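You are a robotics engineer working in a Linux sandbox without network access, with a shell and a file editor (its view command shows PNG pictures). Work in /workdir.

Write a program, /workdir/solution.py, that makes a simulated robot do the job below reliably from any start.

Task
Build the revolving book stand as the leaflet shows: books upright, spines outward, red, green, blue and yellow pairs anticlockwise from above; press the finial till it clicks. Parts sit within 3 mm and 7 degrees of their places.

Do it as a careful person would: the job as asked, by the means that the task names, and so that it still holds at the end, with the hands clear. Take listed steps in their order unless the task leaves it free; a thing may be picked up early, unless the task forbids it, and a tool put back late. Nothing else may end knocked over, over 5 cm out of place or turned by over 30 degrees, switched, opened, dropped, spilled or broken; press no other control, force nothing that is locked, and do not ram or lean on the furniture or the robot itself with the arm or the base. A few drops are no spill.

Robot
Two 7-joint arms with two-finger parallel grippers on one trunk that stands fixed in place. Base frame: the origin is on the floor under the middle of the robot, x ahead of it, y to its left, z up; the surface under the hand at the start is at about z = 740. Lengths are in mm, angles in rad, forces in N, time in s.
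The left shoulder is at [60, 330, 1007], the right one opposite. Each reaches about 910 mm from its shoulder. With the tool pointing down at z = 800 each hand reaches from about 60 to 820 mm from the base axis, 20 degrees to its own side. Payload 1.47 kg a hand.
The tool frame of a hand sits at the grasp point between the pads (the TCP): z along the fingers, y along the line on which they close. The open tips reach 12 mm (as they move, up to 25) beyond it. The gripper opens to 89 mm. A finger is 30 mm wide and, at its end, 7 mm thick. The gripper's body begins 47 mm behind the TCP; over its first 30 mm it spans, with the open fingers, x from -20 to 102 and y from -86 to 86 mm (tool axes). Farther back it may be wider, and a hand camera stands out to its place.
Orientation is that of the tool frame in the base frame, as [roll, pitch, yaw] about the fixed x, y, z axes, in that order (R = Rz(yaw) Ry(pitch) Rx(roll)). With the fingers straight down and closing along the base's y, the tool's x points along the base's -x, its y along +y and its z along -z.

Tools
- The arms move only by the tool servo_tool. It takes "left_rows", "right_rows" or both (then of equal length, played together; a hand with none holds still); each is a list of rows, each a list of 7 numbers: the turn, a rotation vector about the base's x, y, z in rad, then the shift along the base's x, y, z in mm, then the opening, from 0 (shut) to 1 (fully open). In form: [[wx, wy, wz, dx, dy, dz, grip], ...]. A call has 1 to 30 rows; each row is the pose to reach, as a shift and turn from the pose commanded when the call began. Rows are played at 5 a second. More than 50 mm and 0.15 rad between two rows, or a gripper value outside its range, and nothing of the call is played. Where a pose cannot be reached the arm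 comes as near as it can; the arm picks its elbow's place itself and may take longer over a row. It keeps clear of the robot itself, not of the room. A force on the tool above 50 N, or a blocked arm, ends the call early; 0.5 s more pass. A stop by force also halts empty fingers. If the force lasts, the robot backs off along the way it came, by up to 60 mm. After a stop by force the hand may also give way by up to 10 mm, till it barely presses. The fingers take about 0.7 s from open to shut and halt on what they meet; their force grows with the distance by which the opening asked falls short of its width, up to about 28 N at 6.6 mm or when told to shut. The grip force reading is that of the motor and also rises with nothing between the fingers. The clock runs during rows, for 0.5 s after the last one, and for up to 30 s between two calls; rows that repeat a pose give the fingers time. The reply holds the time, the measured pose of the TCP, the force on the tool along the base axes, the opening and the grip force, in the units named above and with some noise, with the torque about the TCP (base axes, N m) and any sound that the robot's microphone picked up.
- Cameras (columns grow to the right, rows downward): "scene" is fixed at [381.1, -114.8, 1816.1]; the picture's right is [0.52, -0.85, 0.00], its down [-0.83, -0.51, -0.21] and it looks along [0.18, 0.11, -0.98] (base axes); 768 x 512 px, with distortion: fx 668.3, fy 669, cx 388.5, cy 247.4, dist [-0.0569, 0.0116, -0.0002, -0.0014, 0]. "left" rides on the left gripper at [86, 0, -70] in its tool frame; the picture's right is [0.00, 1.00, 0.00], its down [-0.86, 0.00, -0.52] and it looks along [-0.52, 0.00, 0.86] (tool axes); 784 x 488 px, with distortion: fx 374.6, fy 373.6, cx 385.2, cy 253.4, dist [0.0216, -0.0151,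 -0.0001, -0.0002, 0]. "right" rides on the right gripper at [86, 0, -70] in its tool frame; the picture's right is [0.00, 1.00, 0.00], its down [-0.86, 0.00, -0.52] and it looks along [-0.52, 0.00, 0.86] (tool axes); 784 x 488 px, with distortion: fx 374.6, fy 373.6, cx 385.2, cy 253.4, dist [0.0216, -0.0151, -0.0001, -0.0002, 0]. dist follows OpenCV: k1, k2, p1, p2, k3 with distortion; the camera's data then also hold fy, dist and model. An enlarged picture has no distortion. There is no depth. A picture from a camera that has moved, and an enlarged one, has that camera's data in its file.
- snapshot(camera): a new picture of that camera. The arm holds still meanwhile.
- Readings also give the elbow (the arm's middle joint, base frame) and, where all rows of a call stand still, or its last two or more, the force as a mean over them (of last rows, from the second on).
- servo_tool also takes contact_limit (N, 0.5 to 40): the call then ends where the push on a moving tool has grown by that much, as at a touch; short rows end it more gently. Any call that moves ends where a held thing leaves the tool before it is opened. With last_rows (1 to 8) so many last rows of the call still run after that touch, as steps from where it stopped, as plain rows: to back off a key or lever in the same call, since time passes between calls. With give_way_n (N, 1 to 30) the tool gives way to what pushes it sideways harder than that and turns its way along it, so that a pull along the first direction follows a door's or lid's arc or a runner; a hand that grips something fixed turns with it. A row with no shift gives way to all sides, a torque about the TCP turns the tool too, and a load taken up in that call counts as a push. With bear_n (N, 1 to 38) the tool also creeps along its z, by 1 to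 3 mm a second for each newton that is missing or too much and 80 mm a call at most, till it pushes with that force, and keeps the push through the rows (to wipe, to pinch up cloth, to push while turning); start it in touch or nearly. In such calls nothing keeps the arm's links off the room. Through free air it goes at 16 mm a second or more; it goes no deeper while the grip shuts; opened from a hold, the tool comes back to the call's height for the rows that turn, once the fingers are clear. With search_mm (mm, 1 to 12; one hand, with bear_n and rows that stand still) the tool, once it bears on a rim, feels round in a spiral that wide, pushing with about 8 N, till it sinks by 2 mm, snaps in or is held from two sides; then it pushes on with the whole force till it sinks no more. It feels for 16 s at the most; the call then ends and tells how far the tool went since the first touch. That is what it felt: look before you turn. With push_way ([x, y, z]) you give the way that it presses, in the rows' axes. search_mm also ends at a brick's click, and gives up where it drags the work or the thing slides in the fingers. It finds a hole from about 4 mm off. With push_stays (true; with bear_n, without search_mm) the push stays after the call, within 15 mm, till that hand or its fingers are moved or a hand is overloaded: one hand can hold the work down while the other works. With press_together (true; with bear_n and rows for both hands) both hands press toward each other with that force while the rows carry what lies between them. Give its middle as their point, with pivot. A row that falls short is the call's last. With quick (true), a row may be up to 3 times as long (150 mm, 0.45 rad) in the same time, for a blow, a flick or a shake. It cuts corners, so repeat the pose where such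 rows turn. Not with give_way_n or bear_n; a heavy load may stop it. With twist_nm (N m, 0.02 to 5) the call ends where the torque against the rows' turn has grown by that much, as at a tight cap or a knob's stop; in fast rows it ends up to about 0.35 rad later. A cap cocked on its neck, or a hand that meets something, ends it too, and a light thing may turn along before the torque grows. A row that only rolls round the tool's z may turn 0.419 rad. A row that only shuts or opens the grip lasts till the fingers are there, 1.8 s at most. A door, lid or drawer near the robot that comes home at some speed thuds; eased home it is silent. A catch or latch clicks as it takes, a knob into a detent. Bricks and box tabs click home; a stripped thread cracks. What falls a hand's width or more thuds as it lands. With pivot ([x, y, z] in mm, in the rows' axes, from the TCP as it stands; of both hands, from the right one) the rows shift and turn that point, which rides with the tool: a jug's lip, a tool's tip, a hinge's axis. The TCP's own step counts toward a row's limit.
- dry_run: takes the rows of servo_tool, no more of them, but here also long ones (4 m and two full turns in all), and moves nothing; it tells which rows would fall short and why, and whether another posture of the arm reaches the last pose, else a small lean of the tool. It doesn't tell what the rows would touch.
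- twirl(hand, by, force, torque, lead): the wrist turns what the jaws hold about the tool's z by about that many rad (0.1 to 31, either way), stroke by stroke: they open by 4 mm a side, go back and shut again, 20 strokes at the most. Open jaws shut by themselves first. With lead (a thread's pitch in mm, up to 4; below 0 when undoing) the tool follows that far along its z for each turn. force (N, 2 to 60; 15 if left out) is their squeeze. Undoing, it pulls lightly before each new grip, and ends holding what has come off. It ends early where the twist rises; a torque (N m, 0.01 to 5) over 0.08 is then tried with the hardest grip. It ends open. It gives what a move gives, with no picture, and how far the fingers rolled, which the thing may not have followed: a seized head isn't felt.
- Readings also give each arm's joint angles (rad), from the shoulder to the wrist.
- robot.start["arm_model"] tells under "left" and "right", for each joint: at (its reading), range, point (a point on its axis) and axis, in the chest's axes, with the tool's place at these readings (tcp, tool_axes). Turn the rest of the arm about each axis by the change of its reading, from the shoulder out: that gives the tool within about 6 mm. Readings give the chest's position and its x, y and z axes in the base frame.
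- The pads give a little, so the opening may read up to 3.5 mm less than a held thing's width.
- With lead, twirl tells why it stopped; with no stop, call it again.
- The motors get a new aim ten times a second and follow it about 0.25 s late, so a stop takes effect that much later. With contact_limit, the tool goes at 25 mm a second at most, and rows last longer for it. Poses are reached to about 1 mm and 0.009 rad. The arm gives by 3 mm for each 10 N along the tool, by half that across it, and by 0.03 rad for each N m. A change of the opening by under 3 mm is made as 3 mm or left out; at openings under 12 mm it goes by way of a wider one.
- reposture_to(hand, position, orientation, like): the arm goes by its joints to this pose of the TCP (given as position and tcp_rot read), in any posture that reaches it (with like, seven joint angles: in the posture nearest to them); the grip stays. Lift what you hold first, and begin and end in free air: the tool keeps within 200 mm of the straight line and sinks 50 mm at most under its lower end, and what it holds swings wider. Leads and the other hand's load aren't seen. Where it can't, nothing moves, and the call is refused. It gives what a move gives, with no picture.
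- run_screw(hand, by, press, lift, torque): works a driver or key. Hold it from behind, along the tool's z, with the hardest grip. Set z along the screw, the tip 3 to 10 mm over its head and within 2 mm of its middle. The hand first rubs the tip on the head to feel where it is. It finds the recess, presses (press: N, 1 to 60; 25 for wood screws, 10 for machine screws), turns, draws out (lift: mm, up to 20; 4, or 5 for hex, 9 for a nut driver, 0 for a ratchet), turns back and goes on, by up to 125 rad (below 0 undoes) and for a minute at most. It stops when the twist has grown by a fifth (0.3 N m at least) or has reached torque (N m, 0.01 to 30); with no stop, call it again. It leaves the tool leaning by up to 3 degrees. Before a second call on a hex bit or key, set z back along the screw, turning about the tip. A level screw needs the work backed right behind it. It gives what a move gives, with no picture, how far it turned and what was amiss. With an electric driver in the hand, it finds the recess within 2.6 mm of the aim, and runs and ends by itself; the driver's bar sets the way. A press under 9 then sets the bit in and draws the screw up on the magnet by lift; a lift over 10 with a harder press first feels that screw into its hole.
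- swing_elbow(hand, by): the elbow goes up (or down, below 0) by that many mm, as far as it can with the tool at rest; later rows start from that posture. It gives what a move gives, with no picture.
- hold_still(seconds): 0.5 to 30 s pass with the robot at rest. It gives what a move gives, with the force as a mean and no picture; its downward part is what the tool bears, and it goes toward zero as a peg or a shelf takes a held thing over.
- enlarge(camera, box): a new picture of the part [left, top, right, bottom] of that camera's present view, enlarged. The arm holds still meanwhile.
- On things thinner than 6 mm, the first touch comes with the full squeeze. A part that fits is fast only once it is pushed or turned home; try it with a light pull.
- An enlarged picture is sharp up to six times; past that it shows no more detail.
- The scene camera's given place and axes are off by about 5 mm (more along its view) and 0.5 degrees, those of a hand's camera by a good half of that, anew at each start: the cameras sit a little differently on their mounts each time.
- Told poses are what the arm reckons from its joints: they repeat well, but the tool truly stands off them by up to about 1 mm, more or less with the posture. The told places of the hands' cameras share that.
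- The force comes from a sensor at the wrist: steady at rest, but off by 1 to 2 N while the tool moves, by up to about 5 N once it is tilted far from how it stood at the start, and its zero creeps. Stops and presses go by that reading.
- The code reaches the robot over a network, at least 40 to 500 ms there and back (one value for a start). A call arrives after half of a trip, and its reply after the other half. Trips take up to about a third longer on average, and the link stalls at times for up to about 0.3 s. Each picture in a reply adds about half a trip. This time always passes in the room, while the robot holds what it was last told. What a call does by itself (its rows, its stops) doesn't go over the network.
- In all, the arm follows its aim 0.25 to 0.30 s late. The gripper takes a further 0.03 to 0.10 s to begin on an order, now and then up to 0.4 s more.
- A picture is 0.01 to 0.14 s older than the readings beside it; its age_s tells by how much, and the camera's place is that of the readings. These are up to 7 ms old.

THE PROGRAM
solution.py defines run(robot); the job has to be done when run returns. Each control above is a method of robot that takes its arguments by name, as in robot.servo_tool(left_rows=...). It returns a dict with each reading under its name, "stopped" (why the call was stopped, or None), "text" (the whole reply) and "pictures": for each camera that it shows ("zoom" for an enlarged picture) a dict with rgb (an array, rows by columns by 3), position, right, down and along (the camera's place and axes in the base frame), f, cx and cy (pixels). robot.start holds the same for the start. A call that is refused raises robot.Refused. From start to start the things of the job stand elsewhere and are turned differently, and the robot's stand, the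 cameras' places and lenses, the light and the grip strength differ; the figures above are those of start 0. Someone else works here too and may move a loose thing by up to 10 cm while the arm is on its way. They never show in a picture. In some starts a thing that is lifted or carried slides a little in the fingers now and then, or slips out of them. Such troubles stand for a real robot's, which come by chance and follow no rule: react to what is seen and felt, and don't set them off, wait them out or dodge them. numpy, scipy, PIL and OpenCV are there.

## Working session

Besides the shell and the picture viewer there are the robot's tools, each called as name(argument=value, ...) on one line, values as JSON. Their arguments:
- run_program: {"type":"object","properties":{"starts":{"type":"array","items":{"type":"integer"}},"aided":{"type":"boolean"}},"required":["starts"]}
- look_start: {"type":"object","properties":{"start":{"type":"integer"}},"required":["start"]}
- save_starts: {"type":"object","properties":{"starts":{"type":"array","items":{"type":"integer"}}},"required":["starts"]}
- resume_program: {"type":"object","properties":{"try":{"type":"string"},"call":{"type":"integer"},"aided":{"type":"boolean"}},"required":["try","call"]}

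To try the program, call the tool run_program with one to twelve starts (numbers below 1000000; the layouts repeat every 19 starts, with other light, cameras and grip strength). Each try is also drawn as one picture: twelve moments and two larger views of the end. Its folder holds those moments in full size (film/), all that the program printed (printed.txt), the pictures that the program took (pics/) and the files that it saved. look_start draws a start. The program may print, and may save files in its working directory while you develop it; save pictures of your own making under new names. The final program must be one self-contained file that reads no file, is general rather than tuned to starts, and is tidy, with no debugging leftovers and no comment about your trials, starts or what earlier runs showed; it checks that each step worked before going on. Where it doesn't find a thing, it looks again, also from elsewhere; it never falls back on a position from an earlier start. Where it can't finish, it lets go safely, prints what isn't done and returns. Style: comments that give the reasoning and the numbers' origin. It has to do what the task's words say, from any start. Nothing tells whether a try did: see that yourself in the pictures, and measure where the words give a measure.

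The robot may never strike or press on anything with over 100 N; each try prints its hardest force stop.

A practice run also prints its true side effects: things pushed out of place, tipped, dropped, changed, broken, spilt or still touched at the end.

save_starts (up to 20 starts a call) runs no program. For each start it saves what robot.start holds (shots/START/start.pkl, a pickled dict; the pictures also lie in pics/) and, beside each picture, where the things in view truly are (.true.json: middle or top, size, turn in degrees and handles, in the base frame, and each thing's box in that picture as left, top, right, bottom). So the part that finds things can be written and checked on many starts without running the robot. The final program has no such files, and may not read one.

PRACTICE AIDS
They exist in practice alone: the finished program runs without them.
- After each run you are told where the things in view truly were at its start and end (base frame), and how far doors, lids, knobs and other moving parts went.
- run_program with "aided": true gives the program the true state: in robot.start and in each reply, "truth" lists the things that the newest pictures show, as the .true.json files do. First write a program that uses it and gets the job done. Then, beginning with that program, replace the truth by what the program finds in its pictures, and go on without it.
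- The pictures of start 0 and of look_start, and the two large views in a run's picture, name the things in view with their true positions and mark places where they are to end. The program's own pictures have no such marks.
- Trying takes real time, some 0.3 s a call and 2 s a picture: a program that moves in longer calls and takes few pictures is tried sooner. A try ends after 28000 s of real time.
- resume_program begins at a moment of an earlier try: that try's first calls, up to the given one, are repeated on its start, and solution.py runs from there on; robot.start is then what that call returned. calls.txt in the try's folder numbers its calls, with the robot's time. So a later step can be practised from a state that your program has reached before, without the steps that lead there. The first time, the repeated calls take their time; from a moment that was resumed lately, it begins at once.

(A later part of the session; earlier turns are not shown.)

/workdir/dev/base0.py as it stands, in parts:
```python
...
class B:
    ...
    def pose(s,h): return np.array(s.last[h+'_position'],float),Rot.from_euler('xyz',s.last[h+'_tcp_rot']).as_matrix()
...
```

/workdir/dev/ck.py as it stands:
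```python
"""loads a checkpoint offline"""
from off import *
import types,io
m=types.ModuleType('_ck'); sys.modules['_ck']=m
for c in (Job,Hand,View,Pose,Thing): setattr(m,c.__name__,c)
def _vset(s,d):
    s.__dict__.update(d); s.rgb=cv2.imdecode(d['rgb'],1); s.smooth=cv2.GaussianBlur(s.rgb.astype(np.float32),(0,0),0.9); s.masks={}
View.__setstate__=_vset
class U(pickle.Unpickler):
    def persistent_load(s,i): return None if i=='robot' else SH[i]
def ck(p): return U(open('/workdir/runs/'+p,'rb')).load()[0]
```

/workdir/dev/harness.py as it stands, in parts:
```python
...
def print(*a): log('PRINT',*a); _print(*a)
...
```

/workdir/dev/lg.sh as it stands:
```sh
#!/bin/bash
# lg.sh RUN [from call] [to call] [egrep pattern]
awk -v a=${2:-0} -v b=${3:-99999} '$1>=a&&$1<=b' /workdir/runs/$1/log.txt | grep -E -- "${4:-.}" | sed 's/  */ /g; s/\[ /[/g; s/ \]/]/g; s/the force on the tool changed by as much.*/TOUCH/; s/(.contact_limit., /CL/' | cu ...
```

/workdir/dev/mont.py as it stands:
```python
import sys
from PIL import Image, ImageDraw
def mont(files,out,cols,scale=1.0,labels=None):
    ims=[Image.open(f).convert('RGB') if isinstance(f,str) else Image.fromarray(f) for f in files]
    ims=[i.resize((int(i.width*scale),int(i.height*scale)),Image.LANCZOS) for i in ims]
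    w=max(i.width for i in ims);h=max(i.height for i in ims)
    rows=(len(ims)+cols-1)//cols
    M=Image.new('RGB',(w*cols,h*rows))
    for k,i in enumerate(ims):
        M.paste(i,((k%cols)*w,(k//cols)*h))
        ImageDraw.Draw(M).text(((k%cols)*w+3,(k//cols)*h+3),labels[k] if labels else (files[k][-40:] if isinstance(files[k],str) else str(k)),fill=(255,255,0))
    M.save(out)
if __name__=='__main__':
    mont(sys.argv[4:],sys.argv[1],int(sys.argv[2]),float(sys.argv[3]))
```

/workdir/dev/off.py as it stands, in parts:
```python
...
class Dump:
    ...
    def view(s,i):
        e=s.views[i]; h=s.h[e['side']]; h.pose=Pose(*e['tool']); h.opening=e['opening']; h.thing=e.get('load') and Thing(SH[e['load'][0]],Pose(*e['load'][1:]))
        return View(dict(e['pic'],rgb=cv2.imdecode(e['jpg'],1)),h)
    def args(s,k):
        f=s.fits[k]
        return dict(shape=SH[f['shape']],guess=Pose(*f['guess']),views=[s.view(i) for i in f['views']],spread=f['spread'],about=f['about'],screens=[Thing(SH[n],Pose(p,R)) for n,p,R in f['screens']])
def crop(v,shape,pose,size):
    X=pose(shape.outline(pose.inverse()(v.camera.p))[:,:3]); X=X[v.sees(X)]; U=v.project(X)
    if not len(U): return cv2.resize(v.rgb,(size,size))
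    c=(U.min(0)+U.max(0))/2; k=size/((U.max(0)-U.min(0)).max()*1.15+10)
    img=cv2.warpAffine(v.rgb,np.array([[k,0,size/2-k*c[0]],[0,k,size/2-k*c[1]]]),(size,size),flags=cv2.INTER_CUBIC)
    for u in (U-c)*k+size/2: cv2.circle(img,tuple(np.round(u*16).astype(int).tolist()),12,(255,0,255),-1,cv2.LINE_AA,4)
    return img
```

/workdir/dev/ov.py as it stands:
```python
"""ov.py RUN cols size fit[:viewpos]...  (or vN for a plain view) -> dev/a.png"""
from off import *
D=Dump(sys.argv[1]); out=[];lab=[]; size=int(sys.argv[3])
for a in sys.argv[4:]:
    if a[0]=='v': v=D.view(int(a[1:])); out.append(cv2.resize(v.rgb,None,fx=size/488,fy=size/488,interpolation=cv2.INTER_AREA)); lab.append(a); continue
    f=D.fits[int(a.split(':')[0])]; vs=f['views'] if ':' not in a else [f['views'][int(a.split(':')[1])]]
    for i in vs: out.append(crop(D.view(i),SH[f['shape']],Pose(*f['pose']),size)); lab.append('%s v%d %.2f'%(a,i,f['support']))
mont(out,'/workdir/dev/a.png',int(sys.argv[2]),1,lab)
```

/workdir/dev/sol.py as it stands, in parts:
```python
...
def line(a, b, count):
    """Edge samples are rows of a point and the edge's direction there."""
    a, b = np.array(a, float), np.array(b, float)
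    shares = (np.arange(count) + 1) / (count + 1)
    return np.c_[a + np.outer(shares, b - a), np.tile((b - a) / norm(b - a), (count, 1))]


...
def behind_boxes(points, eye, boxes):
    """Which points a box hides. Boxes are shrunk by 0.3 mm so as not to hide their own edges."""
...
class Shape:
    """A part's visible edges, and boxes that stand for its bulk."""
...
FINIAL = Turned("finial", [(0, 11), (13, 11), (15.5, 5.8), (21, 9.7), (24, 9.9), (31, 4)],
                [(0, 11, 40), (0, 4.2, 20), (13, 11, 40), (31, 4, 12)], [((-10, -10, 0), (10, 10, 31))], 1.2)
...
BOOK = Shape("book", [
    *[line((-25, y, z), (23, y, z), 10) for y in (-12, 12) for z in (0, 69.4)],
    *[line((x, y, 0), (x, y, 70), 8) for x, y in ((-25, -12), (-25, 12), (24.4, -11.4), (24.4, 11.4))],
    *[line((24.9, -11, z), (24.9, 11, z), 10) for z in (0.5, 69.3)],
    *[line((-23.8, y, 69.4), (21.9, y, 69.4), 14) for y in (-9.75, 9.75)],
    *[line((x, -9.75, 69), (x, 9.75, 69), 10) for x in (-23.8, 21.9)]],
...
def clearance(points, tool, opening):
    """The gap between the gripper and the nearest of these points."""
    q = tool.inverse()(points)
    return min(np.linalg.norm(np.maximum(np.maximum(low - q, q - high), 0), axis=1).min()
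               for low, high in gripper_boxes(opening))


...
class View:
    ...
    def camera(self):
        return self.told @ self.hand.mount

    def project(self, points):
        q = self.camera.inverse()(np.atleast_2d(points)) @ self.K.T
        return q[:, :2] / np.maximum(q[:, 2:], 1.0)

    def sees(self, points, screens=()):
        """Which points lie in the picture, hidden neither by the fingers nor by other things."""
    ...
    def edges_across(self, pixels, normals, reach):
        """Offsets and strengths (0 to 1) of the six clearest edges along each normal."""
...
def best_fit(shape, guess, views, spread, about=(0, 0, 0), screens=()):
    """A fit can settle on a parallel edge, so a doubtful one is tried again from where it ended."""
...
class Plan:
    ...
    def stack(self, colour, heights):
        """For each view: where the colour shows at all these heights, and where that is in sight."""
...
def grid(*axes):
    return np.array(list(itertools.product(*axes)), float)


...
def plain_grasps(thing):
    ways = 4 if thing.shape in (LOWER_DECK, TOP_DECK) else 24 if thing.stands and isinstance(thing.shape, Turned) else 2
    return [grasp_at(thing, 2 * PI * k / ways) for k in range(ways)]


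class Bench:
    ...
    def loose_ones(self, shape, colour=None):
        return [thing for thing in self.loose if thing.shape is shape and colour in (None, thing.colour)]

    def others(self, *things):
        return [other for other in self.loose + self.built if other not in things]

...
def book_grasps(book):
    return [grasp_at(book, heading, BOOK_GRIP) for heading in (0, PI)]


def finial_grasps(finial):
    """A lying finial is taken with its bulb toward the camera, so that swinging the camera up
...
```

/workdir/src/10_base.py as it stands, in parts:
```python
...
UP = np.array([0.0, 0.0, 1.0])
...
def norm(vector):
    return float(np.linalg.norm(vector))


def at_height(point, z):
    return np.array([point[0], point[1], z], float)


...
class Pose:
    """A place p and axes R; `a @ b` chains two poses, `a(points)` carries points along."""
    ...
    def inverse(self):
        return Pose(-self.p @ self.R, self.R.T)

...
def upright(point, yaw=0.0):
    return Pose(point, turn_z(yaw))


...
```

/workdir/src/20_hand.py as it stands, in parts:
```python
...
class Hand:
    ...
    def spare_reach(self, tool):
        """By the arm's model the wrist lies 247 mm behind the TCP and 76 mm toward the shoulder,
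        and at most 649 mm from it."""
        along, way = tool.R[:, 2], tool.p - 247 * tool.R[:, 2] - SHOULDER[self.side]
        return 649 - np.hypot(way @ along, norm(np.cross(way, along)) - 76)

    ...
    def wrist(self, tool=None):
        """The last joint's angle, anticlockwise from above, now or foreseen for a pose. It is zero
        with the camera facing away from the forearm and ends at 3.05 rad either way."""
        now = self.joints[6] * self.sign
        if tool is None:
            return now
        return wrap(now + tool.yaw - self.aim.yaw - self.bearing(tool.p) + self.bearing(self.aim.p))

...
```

```bash
cd /workdir/dev; python3 ov.py 011_start11 4 400 79 80 83 117; mv a.png b.png;  python3 ov.py 011_start2 4 400 243 244 202 203; python3 mont.py a.png 1 1 b.png a.png
```

```text
(no output)
```

View /workdir/dev/a.png

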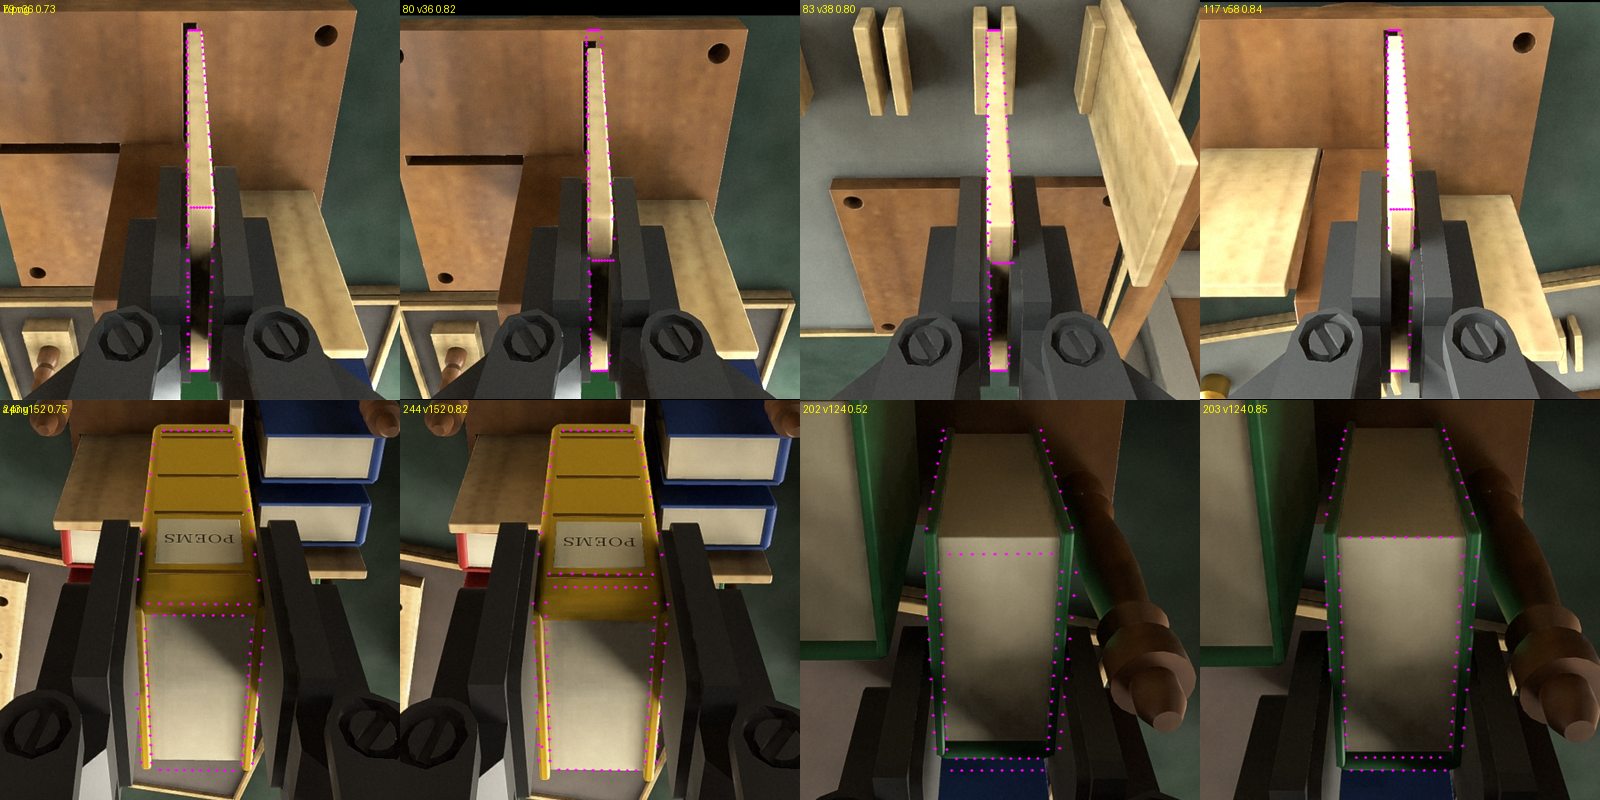

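```bash
cd /workdir; W=150 dev/lg.sh 011_start11 476 489 | cut -d' ' -f1,3- ; for r in 011_start2 011_start9 011_start11; do W=100 dev/lg.sh $r 0 999 'SEE_BOOK' | cut -d' ' -f1,4- | sed 's/lean.*//' | tr '\n' ';'; echo;  W=100 dev/lg.sh $r 76 999 'fit#[0-9]* lower deck' | awk '{printf "%s:%s ",$1,$12}'; echo; echo; done
```

```text
476 fit#254 lower deck [131] s=0.85 [459.16 -74.58 766.12] yaw -41.85 lean [-0.36 0.07] step [0.29 -0.14 0.23] [0.05 0.11 0.03]
477 . r ser 2 [-0.7 0.5 -1.3] -> [369.2, -46.8, 861.5] F [-0.7, -0.5, -0.6] o 24.00 j357 [0.83 0.04 1.44] 
477 SETTLE [-0.46 0.04 -0.16] yaw -0.23 lean [-0.12 -0.2]
478 . r ser 6 [0. 0. -7.8] CL3) -> [369.1, -46.1, 857.5] F [-0.8, -0.2, 0.2] o 24.00 j357 [0.83 0.02 1.46] {'stopped': "stopped in row 6 (right ha
478 LOWER red book True [382.58 -58.44 780.5] 780.62
479 . r ser 1 [0. 0. 0.] -> [368.9, -46.5, 857.4] F [-0.6, -0.6, -0.1] o 30.10 j357 [0.83 0.02 1.45] 
480 . r ser 3 [-6. 5.3 22.] -> [362.6, -40.9, 879.3] F [-0.8, -0.2, -0.3] o 30.10 j357 [0.83 0.09 1.42] 
481 . r ser 3 [0. 0. 66.8] -> [362.4, -40.7, 946.2] F [-0.5, -0.5, -0.2] o 30.10 j357 [0.77 0.18 1.35] 
482 . r ser 20 [3.6 -3.5 1.5] -> [366.5, -44.5, 947.7] F [-0.8, -0.4, -0.2] o 12.00 j357 [0.59 -0.05 -1.2] 
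483 . r ser 6 [0.6 -0.5 0.2] -> [367.2, -45.4, 947.9] F [-0.7, -0.2, 0.0] o 12.00 j357 [0.55 -0.06 -1.59] 
484 fit#255 lower deck [132] s=0.86 [459.67 -74.83 765.93] yaw -42.14 lean [-0.31 0.31] step [0.44 0.33 -0.2] [-0.22 -0.12 -0.29]
484 fit#256 book [132] s=0.77 [382.42 -57.87 780.52] yaw 138.14 lean [0.08 0.27] step [0.75 -0.34 0.1] [0.23 -0.31 0.52]
484 SEE_BOOK [23.75 -0.34 0.1] yaw 0.29 lean [-0.31 -0.23]
485 . r ser 5 [-20.5 20. -131.3] -> [345.3, -25.4, 817.0] F [-0.8, -0.5, 0.0] o 12.00 j357 [0.61 -0.34 -1.27] 
486 . r ser 10 [20.9 -19.2 0.1] CL6) -> [367.6, -44.5, 817.1] F [-1.0, -0.4, -0.1] o 12.00 j357 [0.57 -0.34 -1.34] 
487 . r ser 2 [-5.5 5. -0.] -> [362.3, -39.2, 817.2] F [-0.7, -0.4, -0.1] o 12.00 j357 [0.58 -0.34 -1.32] 
488 . r ser 4 [0. 0. 131.1] -> [361.4, -39.8, 948.2] F [-0.9, -0.6, -0.3] o 12.00 j357 [0.58 -0.06 -1.57] 
489 fit#257 lower deck [133] s=0.80 [459.6 -75.13 765.99] yaw -42.03 lean [-0.3 0.35] step [0.14 -0.23 0.06] [-0.04 -0.02 0.11]
489 fit#258 book [133] s=0.71 [402.4 -76.96 780.76] yaw 138.14 lean [-0.12 0.61] step [-3.62 -0.11 0.06] [0.31 0.05 0.18]
489 SEE_BOOK [-3.65 0.07 0.06] yaw 0.18 lean [0.05 -0.31]
489 PRINT red book 2, attempt 1: the red book does not go to its place
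325 [24.16 -0.14 -0.03] yaw 0.06 ;330 [0.47 -0.05 -0.05] yaw -0.10 ;355 [21.65 0.19 -0.01] yaw 0.08 ;360 [-0.47 0.01 0.05] yaw -0.38 ;385 [21.68 0.57 0.08] yaw 0.16 ;390 [0.11 0.32 0.13] yaw 0.37 ;432 [19.66 0.56 0.07] yaw -0.71 ;437 [-0.31 0.68 0.12] yaw 0.23 ;480 [21.23 -0.7 0.04] yaw 0.20 ;485 [1.09 -0.48 -0.08] yaw -0.19 ;510 [22.87 -0.1 0.07] yaw 0.09 ;515 [0.51 1.8 0.04] yaw -0.30 ;575 [23.27 -0.57 -0.11] yaw -0.24 ;580 [0.73 0.42 -0.04] yaw 0.59 ;
76:0.15 87:0.12 90:0.11 110:0.29 113:0.32 134:0.04 137:-0.00 154:0.01 157:-0.00 166:0.06 169:0.14 171:0.15 173:0.15 175:0.15 195:-0.03 198:-0.08 216:0.05 219:0.04 238:-0.11 241:-0.09 258:-0.49 261:-0.46 281:0.26 313:-0.31 317:-0.21 325:-0.48 330:-0.43 343:-0.40 347:-0.39 355:-0.40 360:-0.11 373:-0.05 377:-0.03 385:0.08 390:0.15 420:0.22 424:0.34 432:0.59 437:0.84 467:0.88 471:0.85 480:0.79 485:1.02 498:1.05 502:1.19 510:1.10 515:1.38 528:1.19 563:1.38 567:1.19 575:1.28 580:1.36 

298 [24.19 0.67 -0.07] yaw 0.57 ;303 [-0.13 -0.02 0.03] yaw -0.39 ;328 [23.68 0.43 -0.07] yaw 0.05 ;333 [0.19 0.54 0.03] yaw -0.45 ;358 [21.1 0.27 0.04] yaw -0.17 ;363 [-1.49 0.85 0.01] yaw 0.06 ;388 [21.84 1.39 0.13] yaw -0.36 ;393 [0.47 1.06 0.15] yaw -0.29 ;419 [24.95 0.17 0.08] yaw -0.28 ;424 [-0.08 -0.11 0.14] yaw -0.53 ;449 [24.84 0.32 0.1] yaw 0.15 ;454 [0.25 0.4 0.14] yaw -0.15 ;478 [19.95 1.17 -0.07] yaw -1.23 ;483 [-0.64 0.63 -0.06] yaw -0.23 ;508 [21.76 0.39 -0.02] yaw 0.13 ;513 [-0.16 0.46 -0.04] yaw -0.15 ;
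79:0.12 90:0.13 93:0.10 111:-0.06 114:-0.03 133:-0.20 136:-0.19 155:-0.20 158:-0.20 171:-0.32 174:-0.31 176:-0.36 178:-0.31 180:-0.30 200:-0.37 203:-0.34 221:-0.72 224:-0.72 243:-0.80 246:-0.73 265:-0.36 268:-0.42 286:0.08 290:0.14 298:-0.26 303:-0.11 316:-0.10 320:-0.04 328:-0.03 333:0.27 346:0.24 350:0.40 358:0.34 363:0.42 376:0.57 380:0.56 388:0.86 393:1.31 406:1.35 410:1.36 419:0.87 424:1.06 437:1.17 441:1.10 449:1.04 454:1.24 466:1.41 470:1.22 478:1.17 483:1.25 495:1.26 499:1.12 508:1.22 513:1.38 516:1.66 

454 [23. 0.37 0.01] yaw 0.51 ;459 [-0.26 0.06 0.12] yaw 0.01 ;484 [23.75 -0.34 0.1] yaw 0.29 ;489 [-3.65 0.07 0.06] yaw 0.18 ;
76:0.20 87:0.20 90:0.15 112:0.03 115:0.01 148:-10.16 151:-10.16 168:-10.38 171:-10.40 188:-10.38 191:-10.41 211:-11.98 235:-12.06 235:-50.90 235:-23.81 235:-23.77 235:-23.81 235:-23.81 235:-23.80 235:-23.80 235:-23.80 235:-7.74 235:38.92 235:39.08 270:-25.68 273:-25.65 309:-26.80 309:-41.76 309:-41.76 309:-41.76 309:-41.76 309:-41.76 309:-41.76 309:-41.76 309:-14.99 309:-5.30 309:10.69 309:22.38 312:-41.76 325:-41.95 328:-41.90 330:-41.87 332:-41.92 334:-41.95 354:-41.99 357:-41.94 379:-42.16 382:-42.10 400:-42.75 403:-42.74 421:-42.82 424:-42.86 442:-41.87 446:-41.85 454:-41.92 459:-41.86 472:-41.88 476:-41.85 484:-42.14 489:-42.03 
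```

```bash
cd /workdir; W=200 dev/lg.sh 011_start9 513 560 'STEP|fit#[0-9]* top|LOWER|SETTLE|TOUCH|TAKE' | cut -d' ' -f1,3- ; ls runs/011_start9/ck_5* runs/011_start4/ck*; cd dev; export OMP_NUM_THREADS=1 OPENBLAS_NUM_THREADS=1; python3 - <<'E'
from ck import *
import os
out=[]
for run in ('011_start9','011_start4'):
    c=max(int(f[3:-4]) for f in os.listdir('../runs/'+run) if f.startswith('ck_'))
    j=ck(run+'/ck_%d.pkl'%c)
    b=j.loose_ones(FINIAL)[0]; print(b.pose.p,b.pose.yaw,b.stands,j.spindle)
    for g in finial_grasps(b)+plain_grasps(b):
        print('wrist %.2f reach %.0f fix %.1f'%(j.left.wrist(g),j.left.spare_reach(g),clearance(j.fixtures,g,31)),[(str(t),round(clearance(t.cloud,g,31))) for t in j.others(b) if clearance(t.cloud,g,31)<15])
    D=Dump(run); F=[f for f in D.fits if f['shape']=='finial' and len(f['views'])==2][-1]
    out+=[crop(D.view(i),FINIAL,Pose(*F['pose']),400) for i in F['views']]+[D.view(F['views'][0]-3).rgb[:400,192:592]]
mont(out,'a.png',3)
E
```

```text
513 STEP the top deck
518 fit#282 top deck [149] s=0.99 [351.18 243.26 747.57] yaw -0.06 lean [-0.03 0.06] step [-0.57 0.65 -0.07] [0.17 -0.14 -0.03]
520 fit#283 top deck [149, 150] s=0.98 [350.97 243.28 747.47] yaw -0.05 lean [-0.1 0.05] step [-0.22 0.02 -0.1] [0.01 -0.06 0.]
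528 fit#284 top deck [151] s=0.93 [382.83 -83.38 913.79] yaw 1.38 lean [0.06 0.03] step [0.14 0.17 0.22] [-0.05 0.05 -0.11]
528 fit#285 top deck [151] s=0.93 [382.83 -83.38 913.8] yaw 1.38 lean [0.07 0.03] step [0.15 0.17 0.23] [-0.05 0.06 -0.11]
529 SETTLE [0.07 0.36 -0.01] yaw 0.24 lean [0.07 0.02]
532 LOWER top deck True [382.93 -83.18 861.89] 861.00
535 fit#286 top deck [152] s=0.95 [382.32 -83.59 861.3] yaw 1.71 lean [-0.19 0.12] step [-0.19 -0.12 0.3] [-0.12 -0.19 0.05]
535 STEP the finial
548 TAKE_STOCK 2228 finial [550. 20. 753.] -172
runs/011_start4/ck_0.pkl
runs/011_start4/ck_31.pkl
runs/011_start4/ck_50.pkl
runs/011_start4/ck_86.pkl
runs/011_start9/ck_513.pkl
runs/011_start9/ck_535.pkl
runs/011_start9/ck_55.pkl
[550.32  19.44 752.33] -3.013557260494396 False [382.47 -83.44 739.83]
wrist -2.34 reach 223 fix 0.0 [('lower deck', 2), ('partition', 0), ('post', 0), ('blue book', 7), ('yellow book', 9), ('top deck', 0)]
wrist -2.35 reach 156 fix 0.0 [('post', 0), ('top deck', 0)]
wrist 0.80 reach 156 fix 0.0 []
[539.62 -69.2  747.08] 2.0854747168402796 False [ 465.9  -124.53  741.3 ]
wrist 2.91 reach 198 fix 12.5 [('foot', 0)]
wrist 2.91 reach 115 fix 16.6 [('foot', 0)]
wrist -0.23 reach 115 fix 16.6 [('foot', 0)]
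```

View /workdir/dev/a.png

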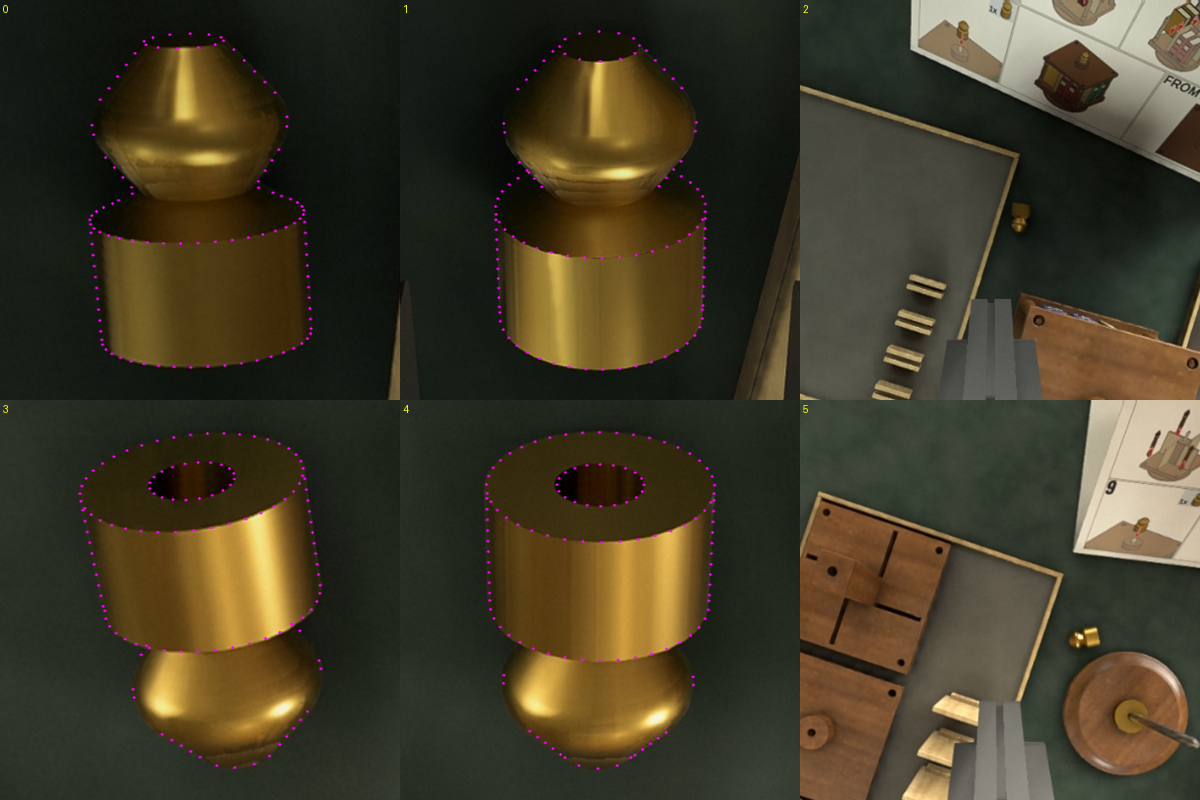

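```bash
cd /workdir/dev; python3 ov.py 011_start9 3 520 258 259; mv a.png b.png;  python3 ov.py 011_start11 3 520 258 256 250; python3 mont.py a.png 1 1 b.png a.png
```

```text
(no output)
```

View /workdir/dev/a.png

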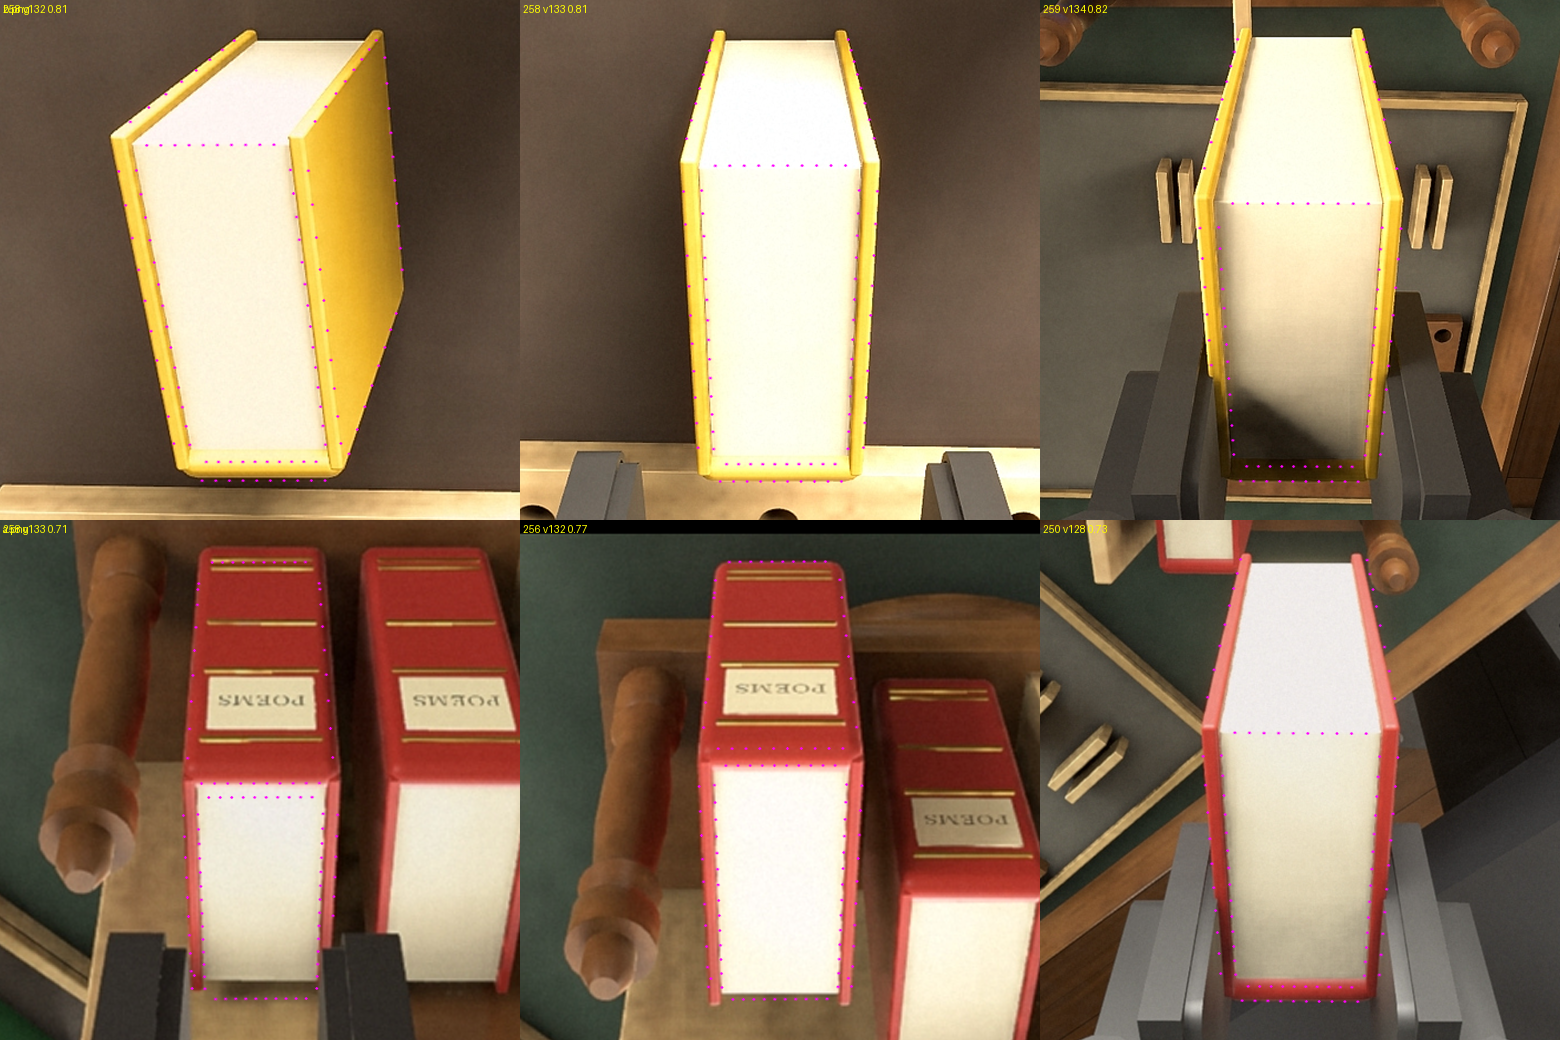

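```bash
cd /workdir/dev; export OMP_NUM_THREADS=1 OPENBLAS_NUM_THREADS=1; cat > t_book.py <<'E'
from off import *
P=dict(y1=12,z1=69.4,yb=12,y2=9.75,xf=-23.5,zp=68.6,zpb=1.4,xs=21.3,yv=9.8,xc=-24.6,yc=12,xe=24.4,ye=11.4,xt=24.6,xb=24.9,yl=8.5,l0=47.,l1=60.)
def groups(p):
    g=lambda *L:np.vstack(L)
    return {('y1','z1'):g(*[line((-25,s*p['y1'],p['z1']),(23,s*p['y1'],p['z1']),8) for s in(-1,1)]),
     ('yb',):g(*[line((-25,s*p['yb'],0.3),(23,s*p['yb'],0.3),8) for s in(-1,1)]),
     ('y2',):g(*[line((-23,s*p['y2'],69.2),(21,s*p['y2'],69.2),10) for s in(-1,1)]),
     ('xf','zp'):line((p['xf'],-9.5,p['zp']),(p['xf'],9.5,p['zp']),10),
     ('zpb',):line((-23.5,-9.5,p['zpb']),(-23.5,9.5,p['zpb']),10),
     ('xs',):line((p['xs'],-9.5,69.2),(p['xs'],9.5,69.2),12),
     ('yv',):g(*[line((-24.2,s*p['yv'],1),(-24.2,s*p['yv'],69),6) for s in(-1,1)]),
     ('xc','yc'):g(*[line((p['xc'],s*p['yc'],0),(p['xc'],s*p['yc'],70),6) for s in(-1,1)]),
     ('xe','ye'):g(*[line((p['xe'],s*p['ye'],0),(p['xe'],s*p['ye'],70),8) for s in(-1,1)]),
     ('xt',):line((p['xt'],-10,69.3),(p['xt'],10,69.3),5),
     ('xb',):line((p['xb'],-10,.5),(p['xb'],10,.5),10),
     ('yl',):g(*[line((25,s*p['yl'],48),(25,s*p['yl'],59),5) for s in(-1,1)]),
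     ('l0',):line((25,-8,p['l0']),(25,8,p['l0']),8),('l1',):line((25,-8,p['l1']),(25,8,p['l1']),8)}
BOX=[((-23.2,-11.6,1.4),(24.4,11.6,68.3))]
def shape(p): return Shape('book',list(groups(p).values()),BOX)
items=[]
for run in ('011_start9','011_start11','011_start2'):
    D=Dump(run)
    for k,f in enumerate(D.fits):
        if f['shape']!='book': continue
        z=f['pose'][0][2]
        if len(f['views'])==2: lev=min((740,748),key=lambda l:abs(l-z-1))-.2
        elif len(f['views'])==1 and abs(z-780.7)<1: lev=z
        else: continue
        a=D.args(k); pose=Pose(*f['pose']); items.append([a,upright(at_height(pose.p,lev),pose.yaw)])
print(len(items))
for rnd in range(3):
    S=shape(P); sup=[]
    for it in items:
        f=best_fit(S,it[1],it[0]['views'],[1.5,1,.15,.003,.003,.02],UP*35,it[0]['screens']); it[1]=upright(at_height(f.pose.p,it[1].p[2]),f.pose.yaw); it[2:]=[f.pose]; sup.append(f.support)
    print('support',np.mean(sup).round(3),np.min(sup).round(2))
    for key in groups(P):
        rows=[]
        base=groups(P)[key]; ds=[groups({**P,k:P[k]+.1})[key][:,:3]-base[:,:3] for k in key]
        for a,_,pose in items:
            for v in a['views']:
                ok=~behind_boxes(base[:,:3],pose.inverse()(v.camera.p),BOX)&v.sees(pose(base[:,:3]),a['screens'])
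                if not ok.any(): continue
                X=base[ok]; u=v.project(pose(X[:,:3])); t=v.project(pose(X[:,:3]+.05*X[:,3:]))-u; n=np.c_[-t[:,1],t[:,0]]/np.hypot(*t.T)[:,None]
                px=v.K[0,0]/norm(pose(X[0,:3])-v.camera.p)
                o,s=v.edges_across(u,n,int(px*3)+2)
                J=np.stack([((v.project(pose(X[:,:3]+d[ok]))-u)*n).sum(1)*10 for d in ds],1)
                rows.append((J/px,o/px,s))
        J,o,s=(np.vstack(x) for x in zip(*rows)); R=4 if key[0][0]=='l' else 1.5
        G=grid(*[np.arange(-R,R+.01,.1)]*len(key)); sc=np.array([(s**4/(1+((o-(J@g)[:,None])/.25)**2)).max(1).mean() for g in G])
        for k,d in zip(key,G[sc.argmax()]): P[k]=round(P[k]+d,2)
        if rnd==2: print(key,[P[k] for k in key],'%.2f'%sc.max(),len(J), (sc[::5].round(1) if key[0][0]=='l' else ''))
    print(P)
E
python3 t_book.py
```

```text
56
support 0.805 0.65
{'y1': np.float64(11.9), 'z1': np.float64(70.1), 'yb': np.float64(12.1), 'y2': np.float64(9.85), 'xf': np.float64(-23.5), 'zp': np.float64(68.6), 'zpb': np.float64(1.5), 'xs': np.float64(21.3), 'yv': np.float64(9.7), 'xc': np.float64(-24.7), 'yc': np.float64(12.0), 'xe': np.float64(23.0), 'ye': np.float64(12.0), 'xt': np.float64(24.3), 'xb': np.float64(24.8), 'yl': np.float64(8.6), 'l0': np.float64(44.1), 'l1': np.float64(60.3)}
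support 0.883 0.73
{'y1': np.float64(11.9), 'z1': np.float64(70.3), 'yb': np.float64(12.1), 'y2': np.float64(9.85), 'xf': np.float64(-23.5), 'zp': np.float64(68.5), 'zpb': np.float64(1.5), 'xs': np.float64(21.3), 'yv': np.float64(9.7), 'xc': np.float64(-24.7), 'yc': np.float64(12.0), 'xe': np.float64(22.7), 'ye': np.float64(12.1), 'xt': np.float64(24.3), 'xb': np.float64(24.7), 'yl': np.float64(8.6), 'l0': np.float64(44.2), 'l1': np.float64(60.3)}
support 0.894 0.73
('y1', 'z1') [np.float64(11.9), np.float64(70.3)] 0.54 1187 
('yb',) [np.float64(12.1)] 0.28 241 
('y2',) [np.float64(9.85)] 0.61 1529 
('xf', 'zp') [np.float64(-23.5), np.float64(68.5)] 0.41 748 
('zpb',) [np.float64(1.5)] 0.70 340 
('xs',) [np.float64(21.3)] 0.34 936 
('yv',) [np.float64(9.7)] 0.47 408 
('xc', 'yc') [np.float64(-24.9), np.float64(11.9)] 0.46 480 
('xe', 'ye') [np.float64(22.8), np.float64(12.1)] 0.53 834 
('xt',) [np.float64(24.2)] 0.24 390 
('xb',) [np.float64(24.7)] 0.46 440 
('yl',) [np.float64(8.6)] 0.71 440 
('l0',) [np.float64(44.3)] 0.56 352 [0.1 0.1 0.2 0.3 0.3 0.4 0.4 0.4 0.5 0.4 0.3 0.4 0.3 0.1 0.1 0.  0. ]
('l1',) [np.float64(60.3)] 0.58 352 [0.  0.  0.  0.1 0.2 0.3 0.3 0.4 0.6 0.4 0.3 0.4 0.4 0.4 0.3 0.3 0.1]
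{'y1': np.float64(11.9), 'z1': np.float64(70.3), 'yb': np.float64(12.1), 'y2': np.float64(9.85), 'xf': np.float64(-23.5), 'zp': np.float64(68.5), 'zpb': np.float64(1.5), 'xs': np.float64(21.3), 'yv': np.float64(9.7), 'xc': np.float64(-24.9), 'yc': np.float64(11.9), 'xe': np.float64(22.8), 'ye': np.float64(12.1), 'xt': np.float64(24.2), 'xb': np.float64(24.7), 'yl': np.float64(8.6), 'l0': np.float64(44.3), 'l1': np.float64(60.3)}
```

```bash
cd /workdir/dev; export OMP_NUM_THREADS=1 OPENBLAS_NUM_THREADS=1; python3 - <<'E'
from ck import *
j=ck('011_start2/ck_390.pkl')
b=j.loose_ones(BOOK,'green')[0]; print(b.pose.p,b.pose.yaw,j.right.joints)
for g in book_grasps(b):
    print('wrist',j.right.wrist(g),'reach',j.right.spare_reach(g),'board',clearance(j.fixtures,g,33),[(str(t),t.pose.p.round(),round(clearance(t.cloud,g,33))) for t in j.others(b) if clearance(t.cloud,g,33)<30])
E
cd ..; W=200 dev/lg.sh 011_start4 0 70 'STEP|TAKE|fit#[0-9]* bearing' | cut -c1-420 | sed 's/partition[^;]*;//g'
```

```text
[ 430.81 -189.46  747.73] 2.8655400147949655 [-0.25  0.    0.61  2.11  0.16  0.98  1.84]
wrist 2.617168473907899 reach 335.22591715797773 board 43.49557973284845 [('yellow book', array([ 377., -242.,  747.]), 8), ('partition', array([475., -87., 772.]), 23), ('post', array([ 424., -108.,  772.]), 0), ('red book', array([445., -82., 781.]), 18)]
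wrist -0.5244241796818949 reach 335.22591715797773 board 43.49557973284845 [('yellow book', array([ 377., -242.,  747.]), 8), ('partition', array([475., -87., 772.]), 23), ('post', array([ 424., -108.,  772.]), 0), ('red book', array([445., -82., 781.]), 18)]
0 0 STEP looking the kit over
11 22 TAKE_STOCK 2228 green book [411. -290. 739.] 176; blue book [410. -463. 742.] -179; red book [505. -346. 741.] -176; blue book [505. -289. 739.] 178; yellow book [289. -522. 740.] 155; red book 
21 47 fit#27 bearing ring [6, 7, 8, 9] s=0.92 [466.04 68.28 746.3] yaw -0.00 lean [0.02 -0.02] step [0.04 1.77 6.3] [0.02 0.02 0.]
21 47 fit#28 bearing ring [6, 7, 8, 9] s=0.21 [523.02 -61.84 742.23] yaw 0.00 lean [-0.01 -0.] step [-7.49 -2.34 2.23] [0. -0.01 -0.]
21 47 TAKE_STOCK 2228 foot [487. -146. 743.] 0; lower deck [513. 193. 747.] -2; top deck [346. 198. 748.] -2;    
31 85 fit#51 bearing ring [6, 7, 8, 9] s=0.93 [467.99 69.87 749.09] yaw -0.00 lean [0.01 -0.03] step [0.49 -1.13 1.09] [0.03 0.01 0.]
31 85 fit#52 bearing ring [6, 7, 8, 9] s=0.24 [532.29 -55.77 742.01] yaw -0.00 lean [0. -0.01] step [0.29 2.23 2.01] [0.01 0. 0.]
31 85 TAKE_STOCK 2228 foot [489. -145. 742.] -0; lower deck [515. 193. 748.] -2; top deck [349. 198. 748.] -2;   
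31 85 STEP the foot
50 135 STEP the bearing ring
52 139 fit#64 bearing ring [18] s=0.99 [467.99 71.37 748.05] yaw 0.00 lean [0.06 0.01] step [0. 1.5 -1.04] [-0.03 0.04 0.]
54 141 fit#65 bearing ring [18, 19] s=0.64 [467.83 71.29 747.6] yaw 0.00 lean [0.13 0.05] step [-0.15 -0.07 -0.45] [-0.04 0.08 -0.]
64 157 fit#75 bearing ring [20, 21, 22, 23] s=0.77 [467.42 71.09 748.96] yaw -0.00 lean [0.01 -0.02] step [-0.08 0.09 0.96] [0.02 0.01 0.]
64 157 fit#76 bearing ring [20, 21, 22, 23] s=0.21 [523.82 -58.26 743.39] yaw 0.00 lean [-0.01 -0.] step [-8.18 -1.76 3.39] [0. -0.01 -0.]
64 157 TAKE_STOCK 2228 lower deck [514. 194. 748.] -2; top deck [348. 199. 749.] -2;    partition [298. 53. 751.]
66 182 fit#84 bearing ring [24] s=0.98 [468.19 71.06 747.67] yaw 0.00 lean [0.05 0.03] step [0.77 -0.03 -1.29] [-0.05 0.04 0.]
68 184 fit#85 bearing ring [24, 25] s=0.95 [468.3 71.24 747.73] yaw -0.00 lean [0.04 -0.07] step [0.12 0.18 0.06] [0.09 -0.01 0.]
```

```bash
cd /workdir/dev; python3 ov.py 011_start4 4 390 65 85; cd ..; W=150 dev/lg.sh 011_start4 50 54 ' \. ';  W=150 dev/lg.sh 011_start4 64 68 ' \. '; cd dev; python3 - <<'E'
from off import *
D=Dump('011_start4'); print([v['pic'].get('age_s') for v in D.views[15:27]])
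E
```

```text
50 135 . l ser 3 [0. 0. 72.3] -> [466.2, -124.1, 945.4] F [0.5, 0.1, -0.4] o 29.60 j357 [0.79 -0.45 2.4] 
51 139 . l ser 14 [1.9 238.7 -46.] -> [468.1, 115.2, 899.2] F [0.7, 0.3, -0.4] o 45.60 j357 [1.29 -0.21 0.64] 
53 141 . l ser 5 [-0. -43.5 -97.8] -> [467.9, 71.4, 801.5] F [0.5, 0.3, -0.4] o 45.60 j357 [0.95 -0.59 0.98] 
65 182 . l ser 16 [-52.6 -213.9 -170.] -> [467.0, 116.5, 900.2] F [0.5, 0.2, -0.1] o 45.60 j357 [0.33 -0.02 0.5] 
67 184 . l ser 6 [0.8 -45.1 -98.1] -> [468.4, 70.6, 801.5] F [0.9, 0.1, 0.0] o 45.60 j357 [0.33 -0.17 0.69] 
[0.034, 0.027, 0.052, 0.027, 0.052, 0.043, 0.034, 0.024, 0.033, 0.039, 0.053, 0.051]
```

View /workdir/dev/a.png

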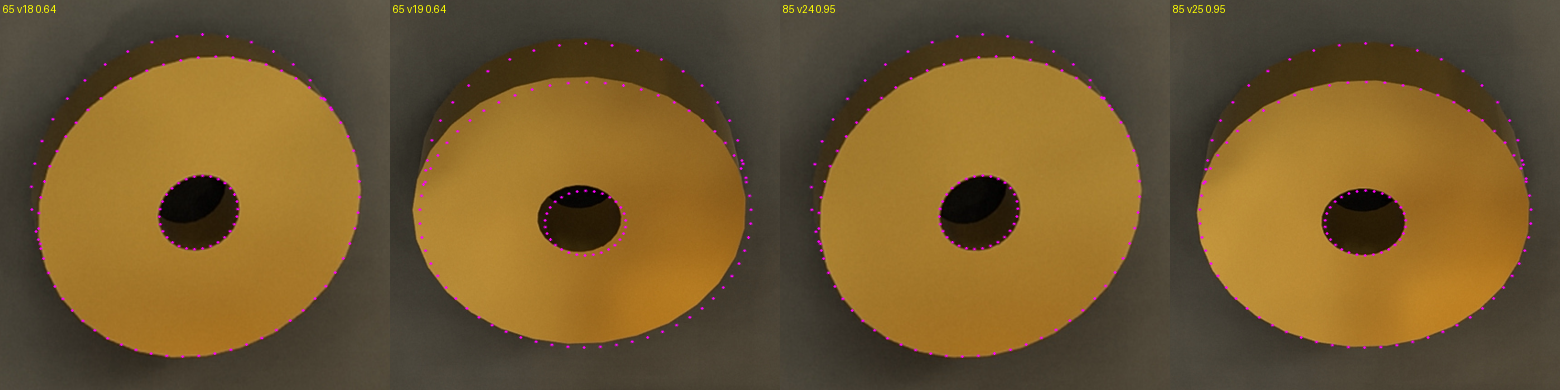

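```bash
cd /workdir; W=150 dev/lg.sh 011_start2 509 515 | cut -d' ' -f1,3-; W=150 dev/lg.sh 011_start9 358 363 | cut -d' ' -f1,3-
```

```text
509 . r ser 6 [-0.7 -0.1 0.2] -> [575.3, -2.3, 948.1] F [0.6, 0.3, -0.5] o 12.00 j357 [-0.73 0.52 0.28] 
510 fit#237 lower deck [148] s=0.78 [488.04 -43.95 766.52] yaw 1.10 lean [0.6 -0.06] step [0.16 -0.11 0.03] [0.05 -0.01 -0.1]
510 fit#238 book [148] s=0.73 [555.1 -3.18 780.93] yaw 1.19 lean [0.64 0.14] step [-0.5 0.55 0.07] [-0.2 0.05 0.01]
510 SEE_BOOK [22.87 -0.1 0.07] yaw 0.09 lean [0.05 0.2]
511 . r ser 5 [28.1 0.2 -131.] -> [604.0, -2.1, 816.6] F [0.6, 0.3, -0.4] o 12.00 j357 [-0.68 0.62 0.21] 
512 . r ser 10 [-27.4 -0.5 0.3] CL6) -> [577.0, -2.7, 817.3] F [0.5, 0.1, -0.5] o 12.00 j357 [-0.72 0.63 0.19] 
513 . r ser 2 [7.5 0.2 -0.1] -> [583.7, -2.8, 817.3] F [0.5, 0.3, -0.6] o 12.00 j357 [-0.71 0.63 0.19] 
514 . r ser 4 [0. 0. 130.8] -> [584.0, -2.9, 948.3] F [0.5, 0.2, -0.5] o 12.00 j357 [-0.76 0.56 0.26] 
515 fit#239 lower deck [149] s=0.83 [487.75 -43.8 766.55] yaw 1.38 lean [0.53 -0.06] step [-0.34 0.16 0.02] [0. -0.07 0.28]
515 fit#240 book [149] s=0.85 [532.19 -1.34 781.22] yaw 1.08 lean [0.87 0.21] step [0.71 1.96 0.04] [-0.27 0.34 -0.3]
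515 SEE_BOOK [0.51 1.8 0.04] yaw -0.30 lean [0.34 0.27]
515 STEP yellow book 1
358 fit#217 lower deck [106] s=0.82 [382.94 -83.57 765.75] yaw 0.34 lean [-0.01 -0.21] step [0.41 -0.11 -0.01] [0.02 0.12 -0.05]
358 fit#218 book [106] s=0.73 [391.3 -149.47 780.55] yaw -89.82 lean [0.14 -0.37] step [-1.32 0.15 0.04] [-0.15 0.16 -0.25]
358 SEE_BOOK [21.1 0.27 0.04] yaw -0.17 lean [0.16 0.15]
359 . r ser 5 [0.8 -26.2 -131.] -> [390.9, -197.7, 817.1] F [-0.6, 0.1, -1.0] o 11.80 j357 [0.23 0.31 1.64] 
360 . r ser 9 [-0.3 25.5 0.1] CL6) -> [391.5, -172.5, 817.2] F [-0.7, 0.2, -0.8] o 11.80 j357 [0.26 0.3 1.71] 
361 . r ser 2 [0. -7.5 -0.1] -> [390.7, -180.1, 817.1] F [-0.4, 0.5, -0.7] o 11.80 j357 [0.25 0.31 1.69] 
362 . r ser 4 [0. 0. 130.9] -> [391.5, -180.1, 947.3] F [-0.4, 0.1, -1.0] o 11.80 j357 [0.19 0.25 1.76] 
363 fit#219 lower deck [107] s=0.88 [383.1 -83.27 765.43] yaw 0.42 lean [0.08 -0.34] step [0.24 0.18 -0.31] [0.13 0.09 0.07]
363 fit#220 book [107] s=0.81 [391.99 -126.61 780.18] yaw -89.53 lean [-0.17 -0.62] step [-1.33 0.7 0.01] [0.25 0.27 0.06]
363 SEE_BOOK [-1.49 0.85 0.01] yaw 0.06 lean [0.27 -0.25]
363 STEP green book 2
```

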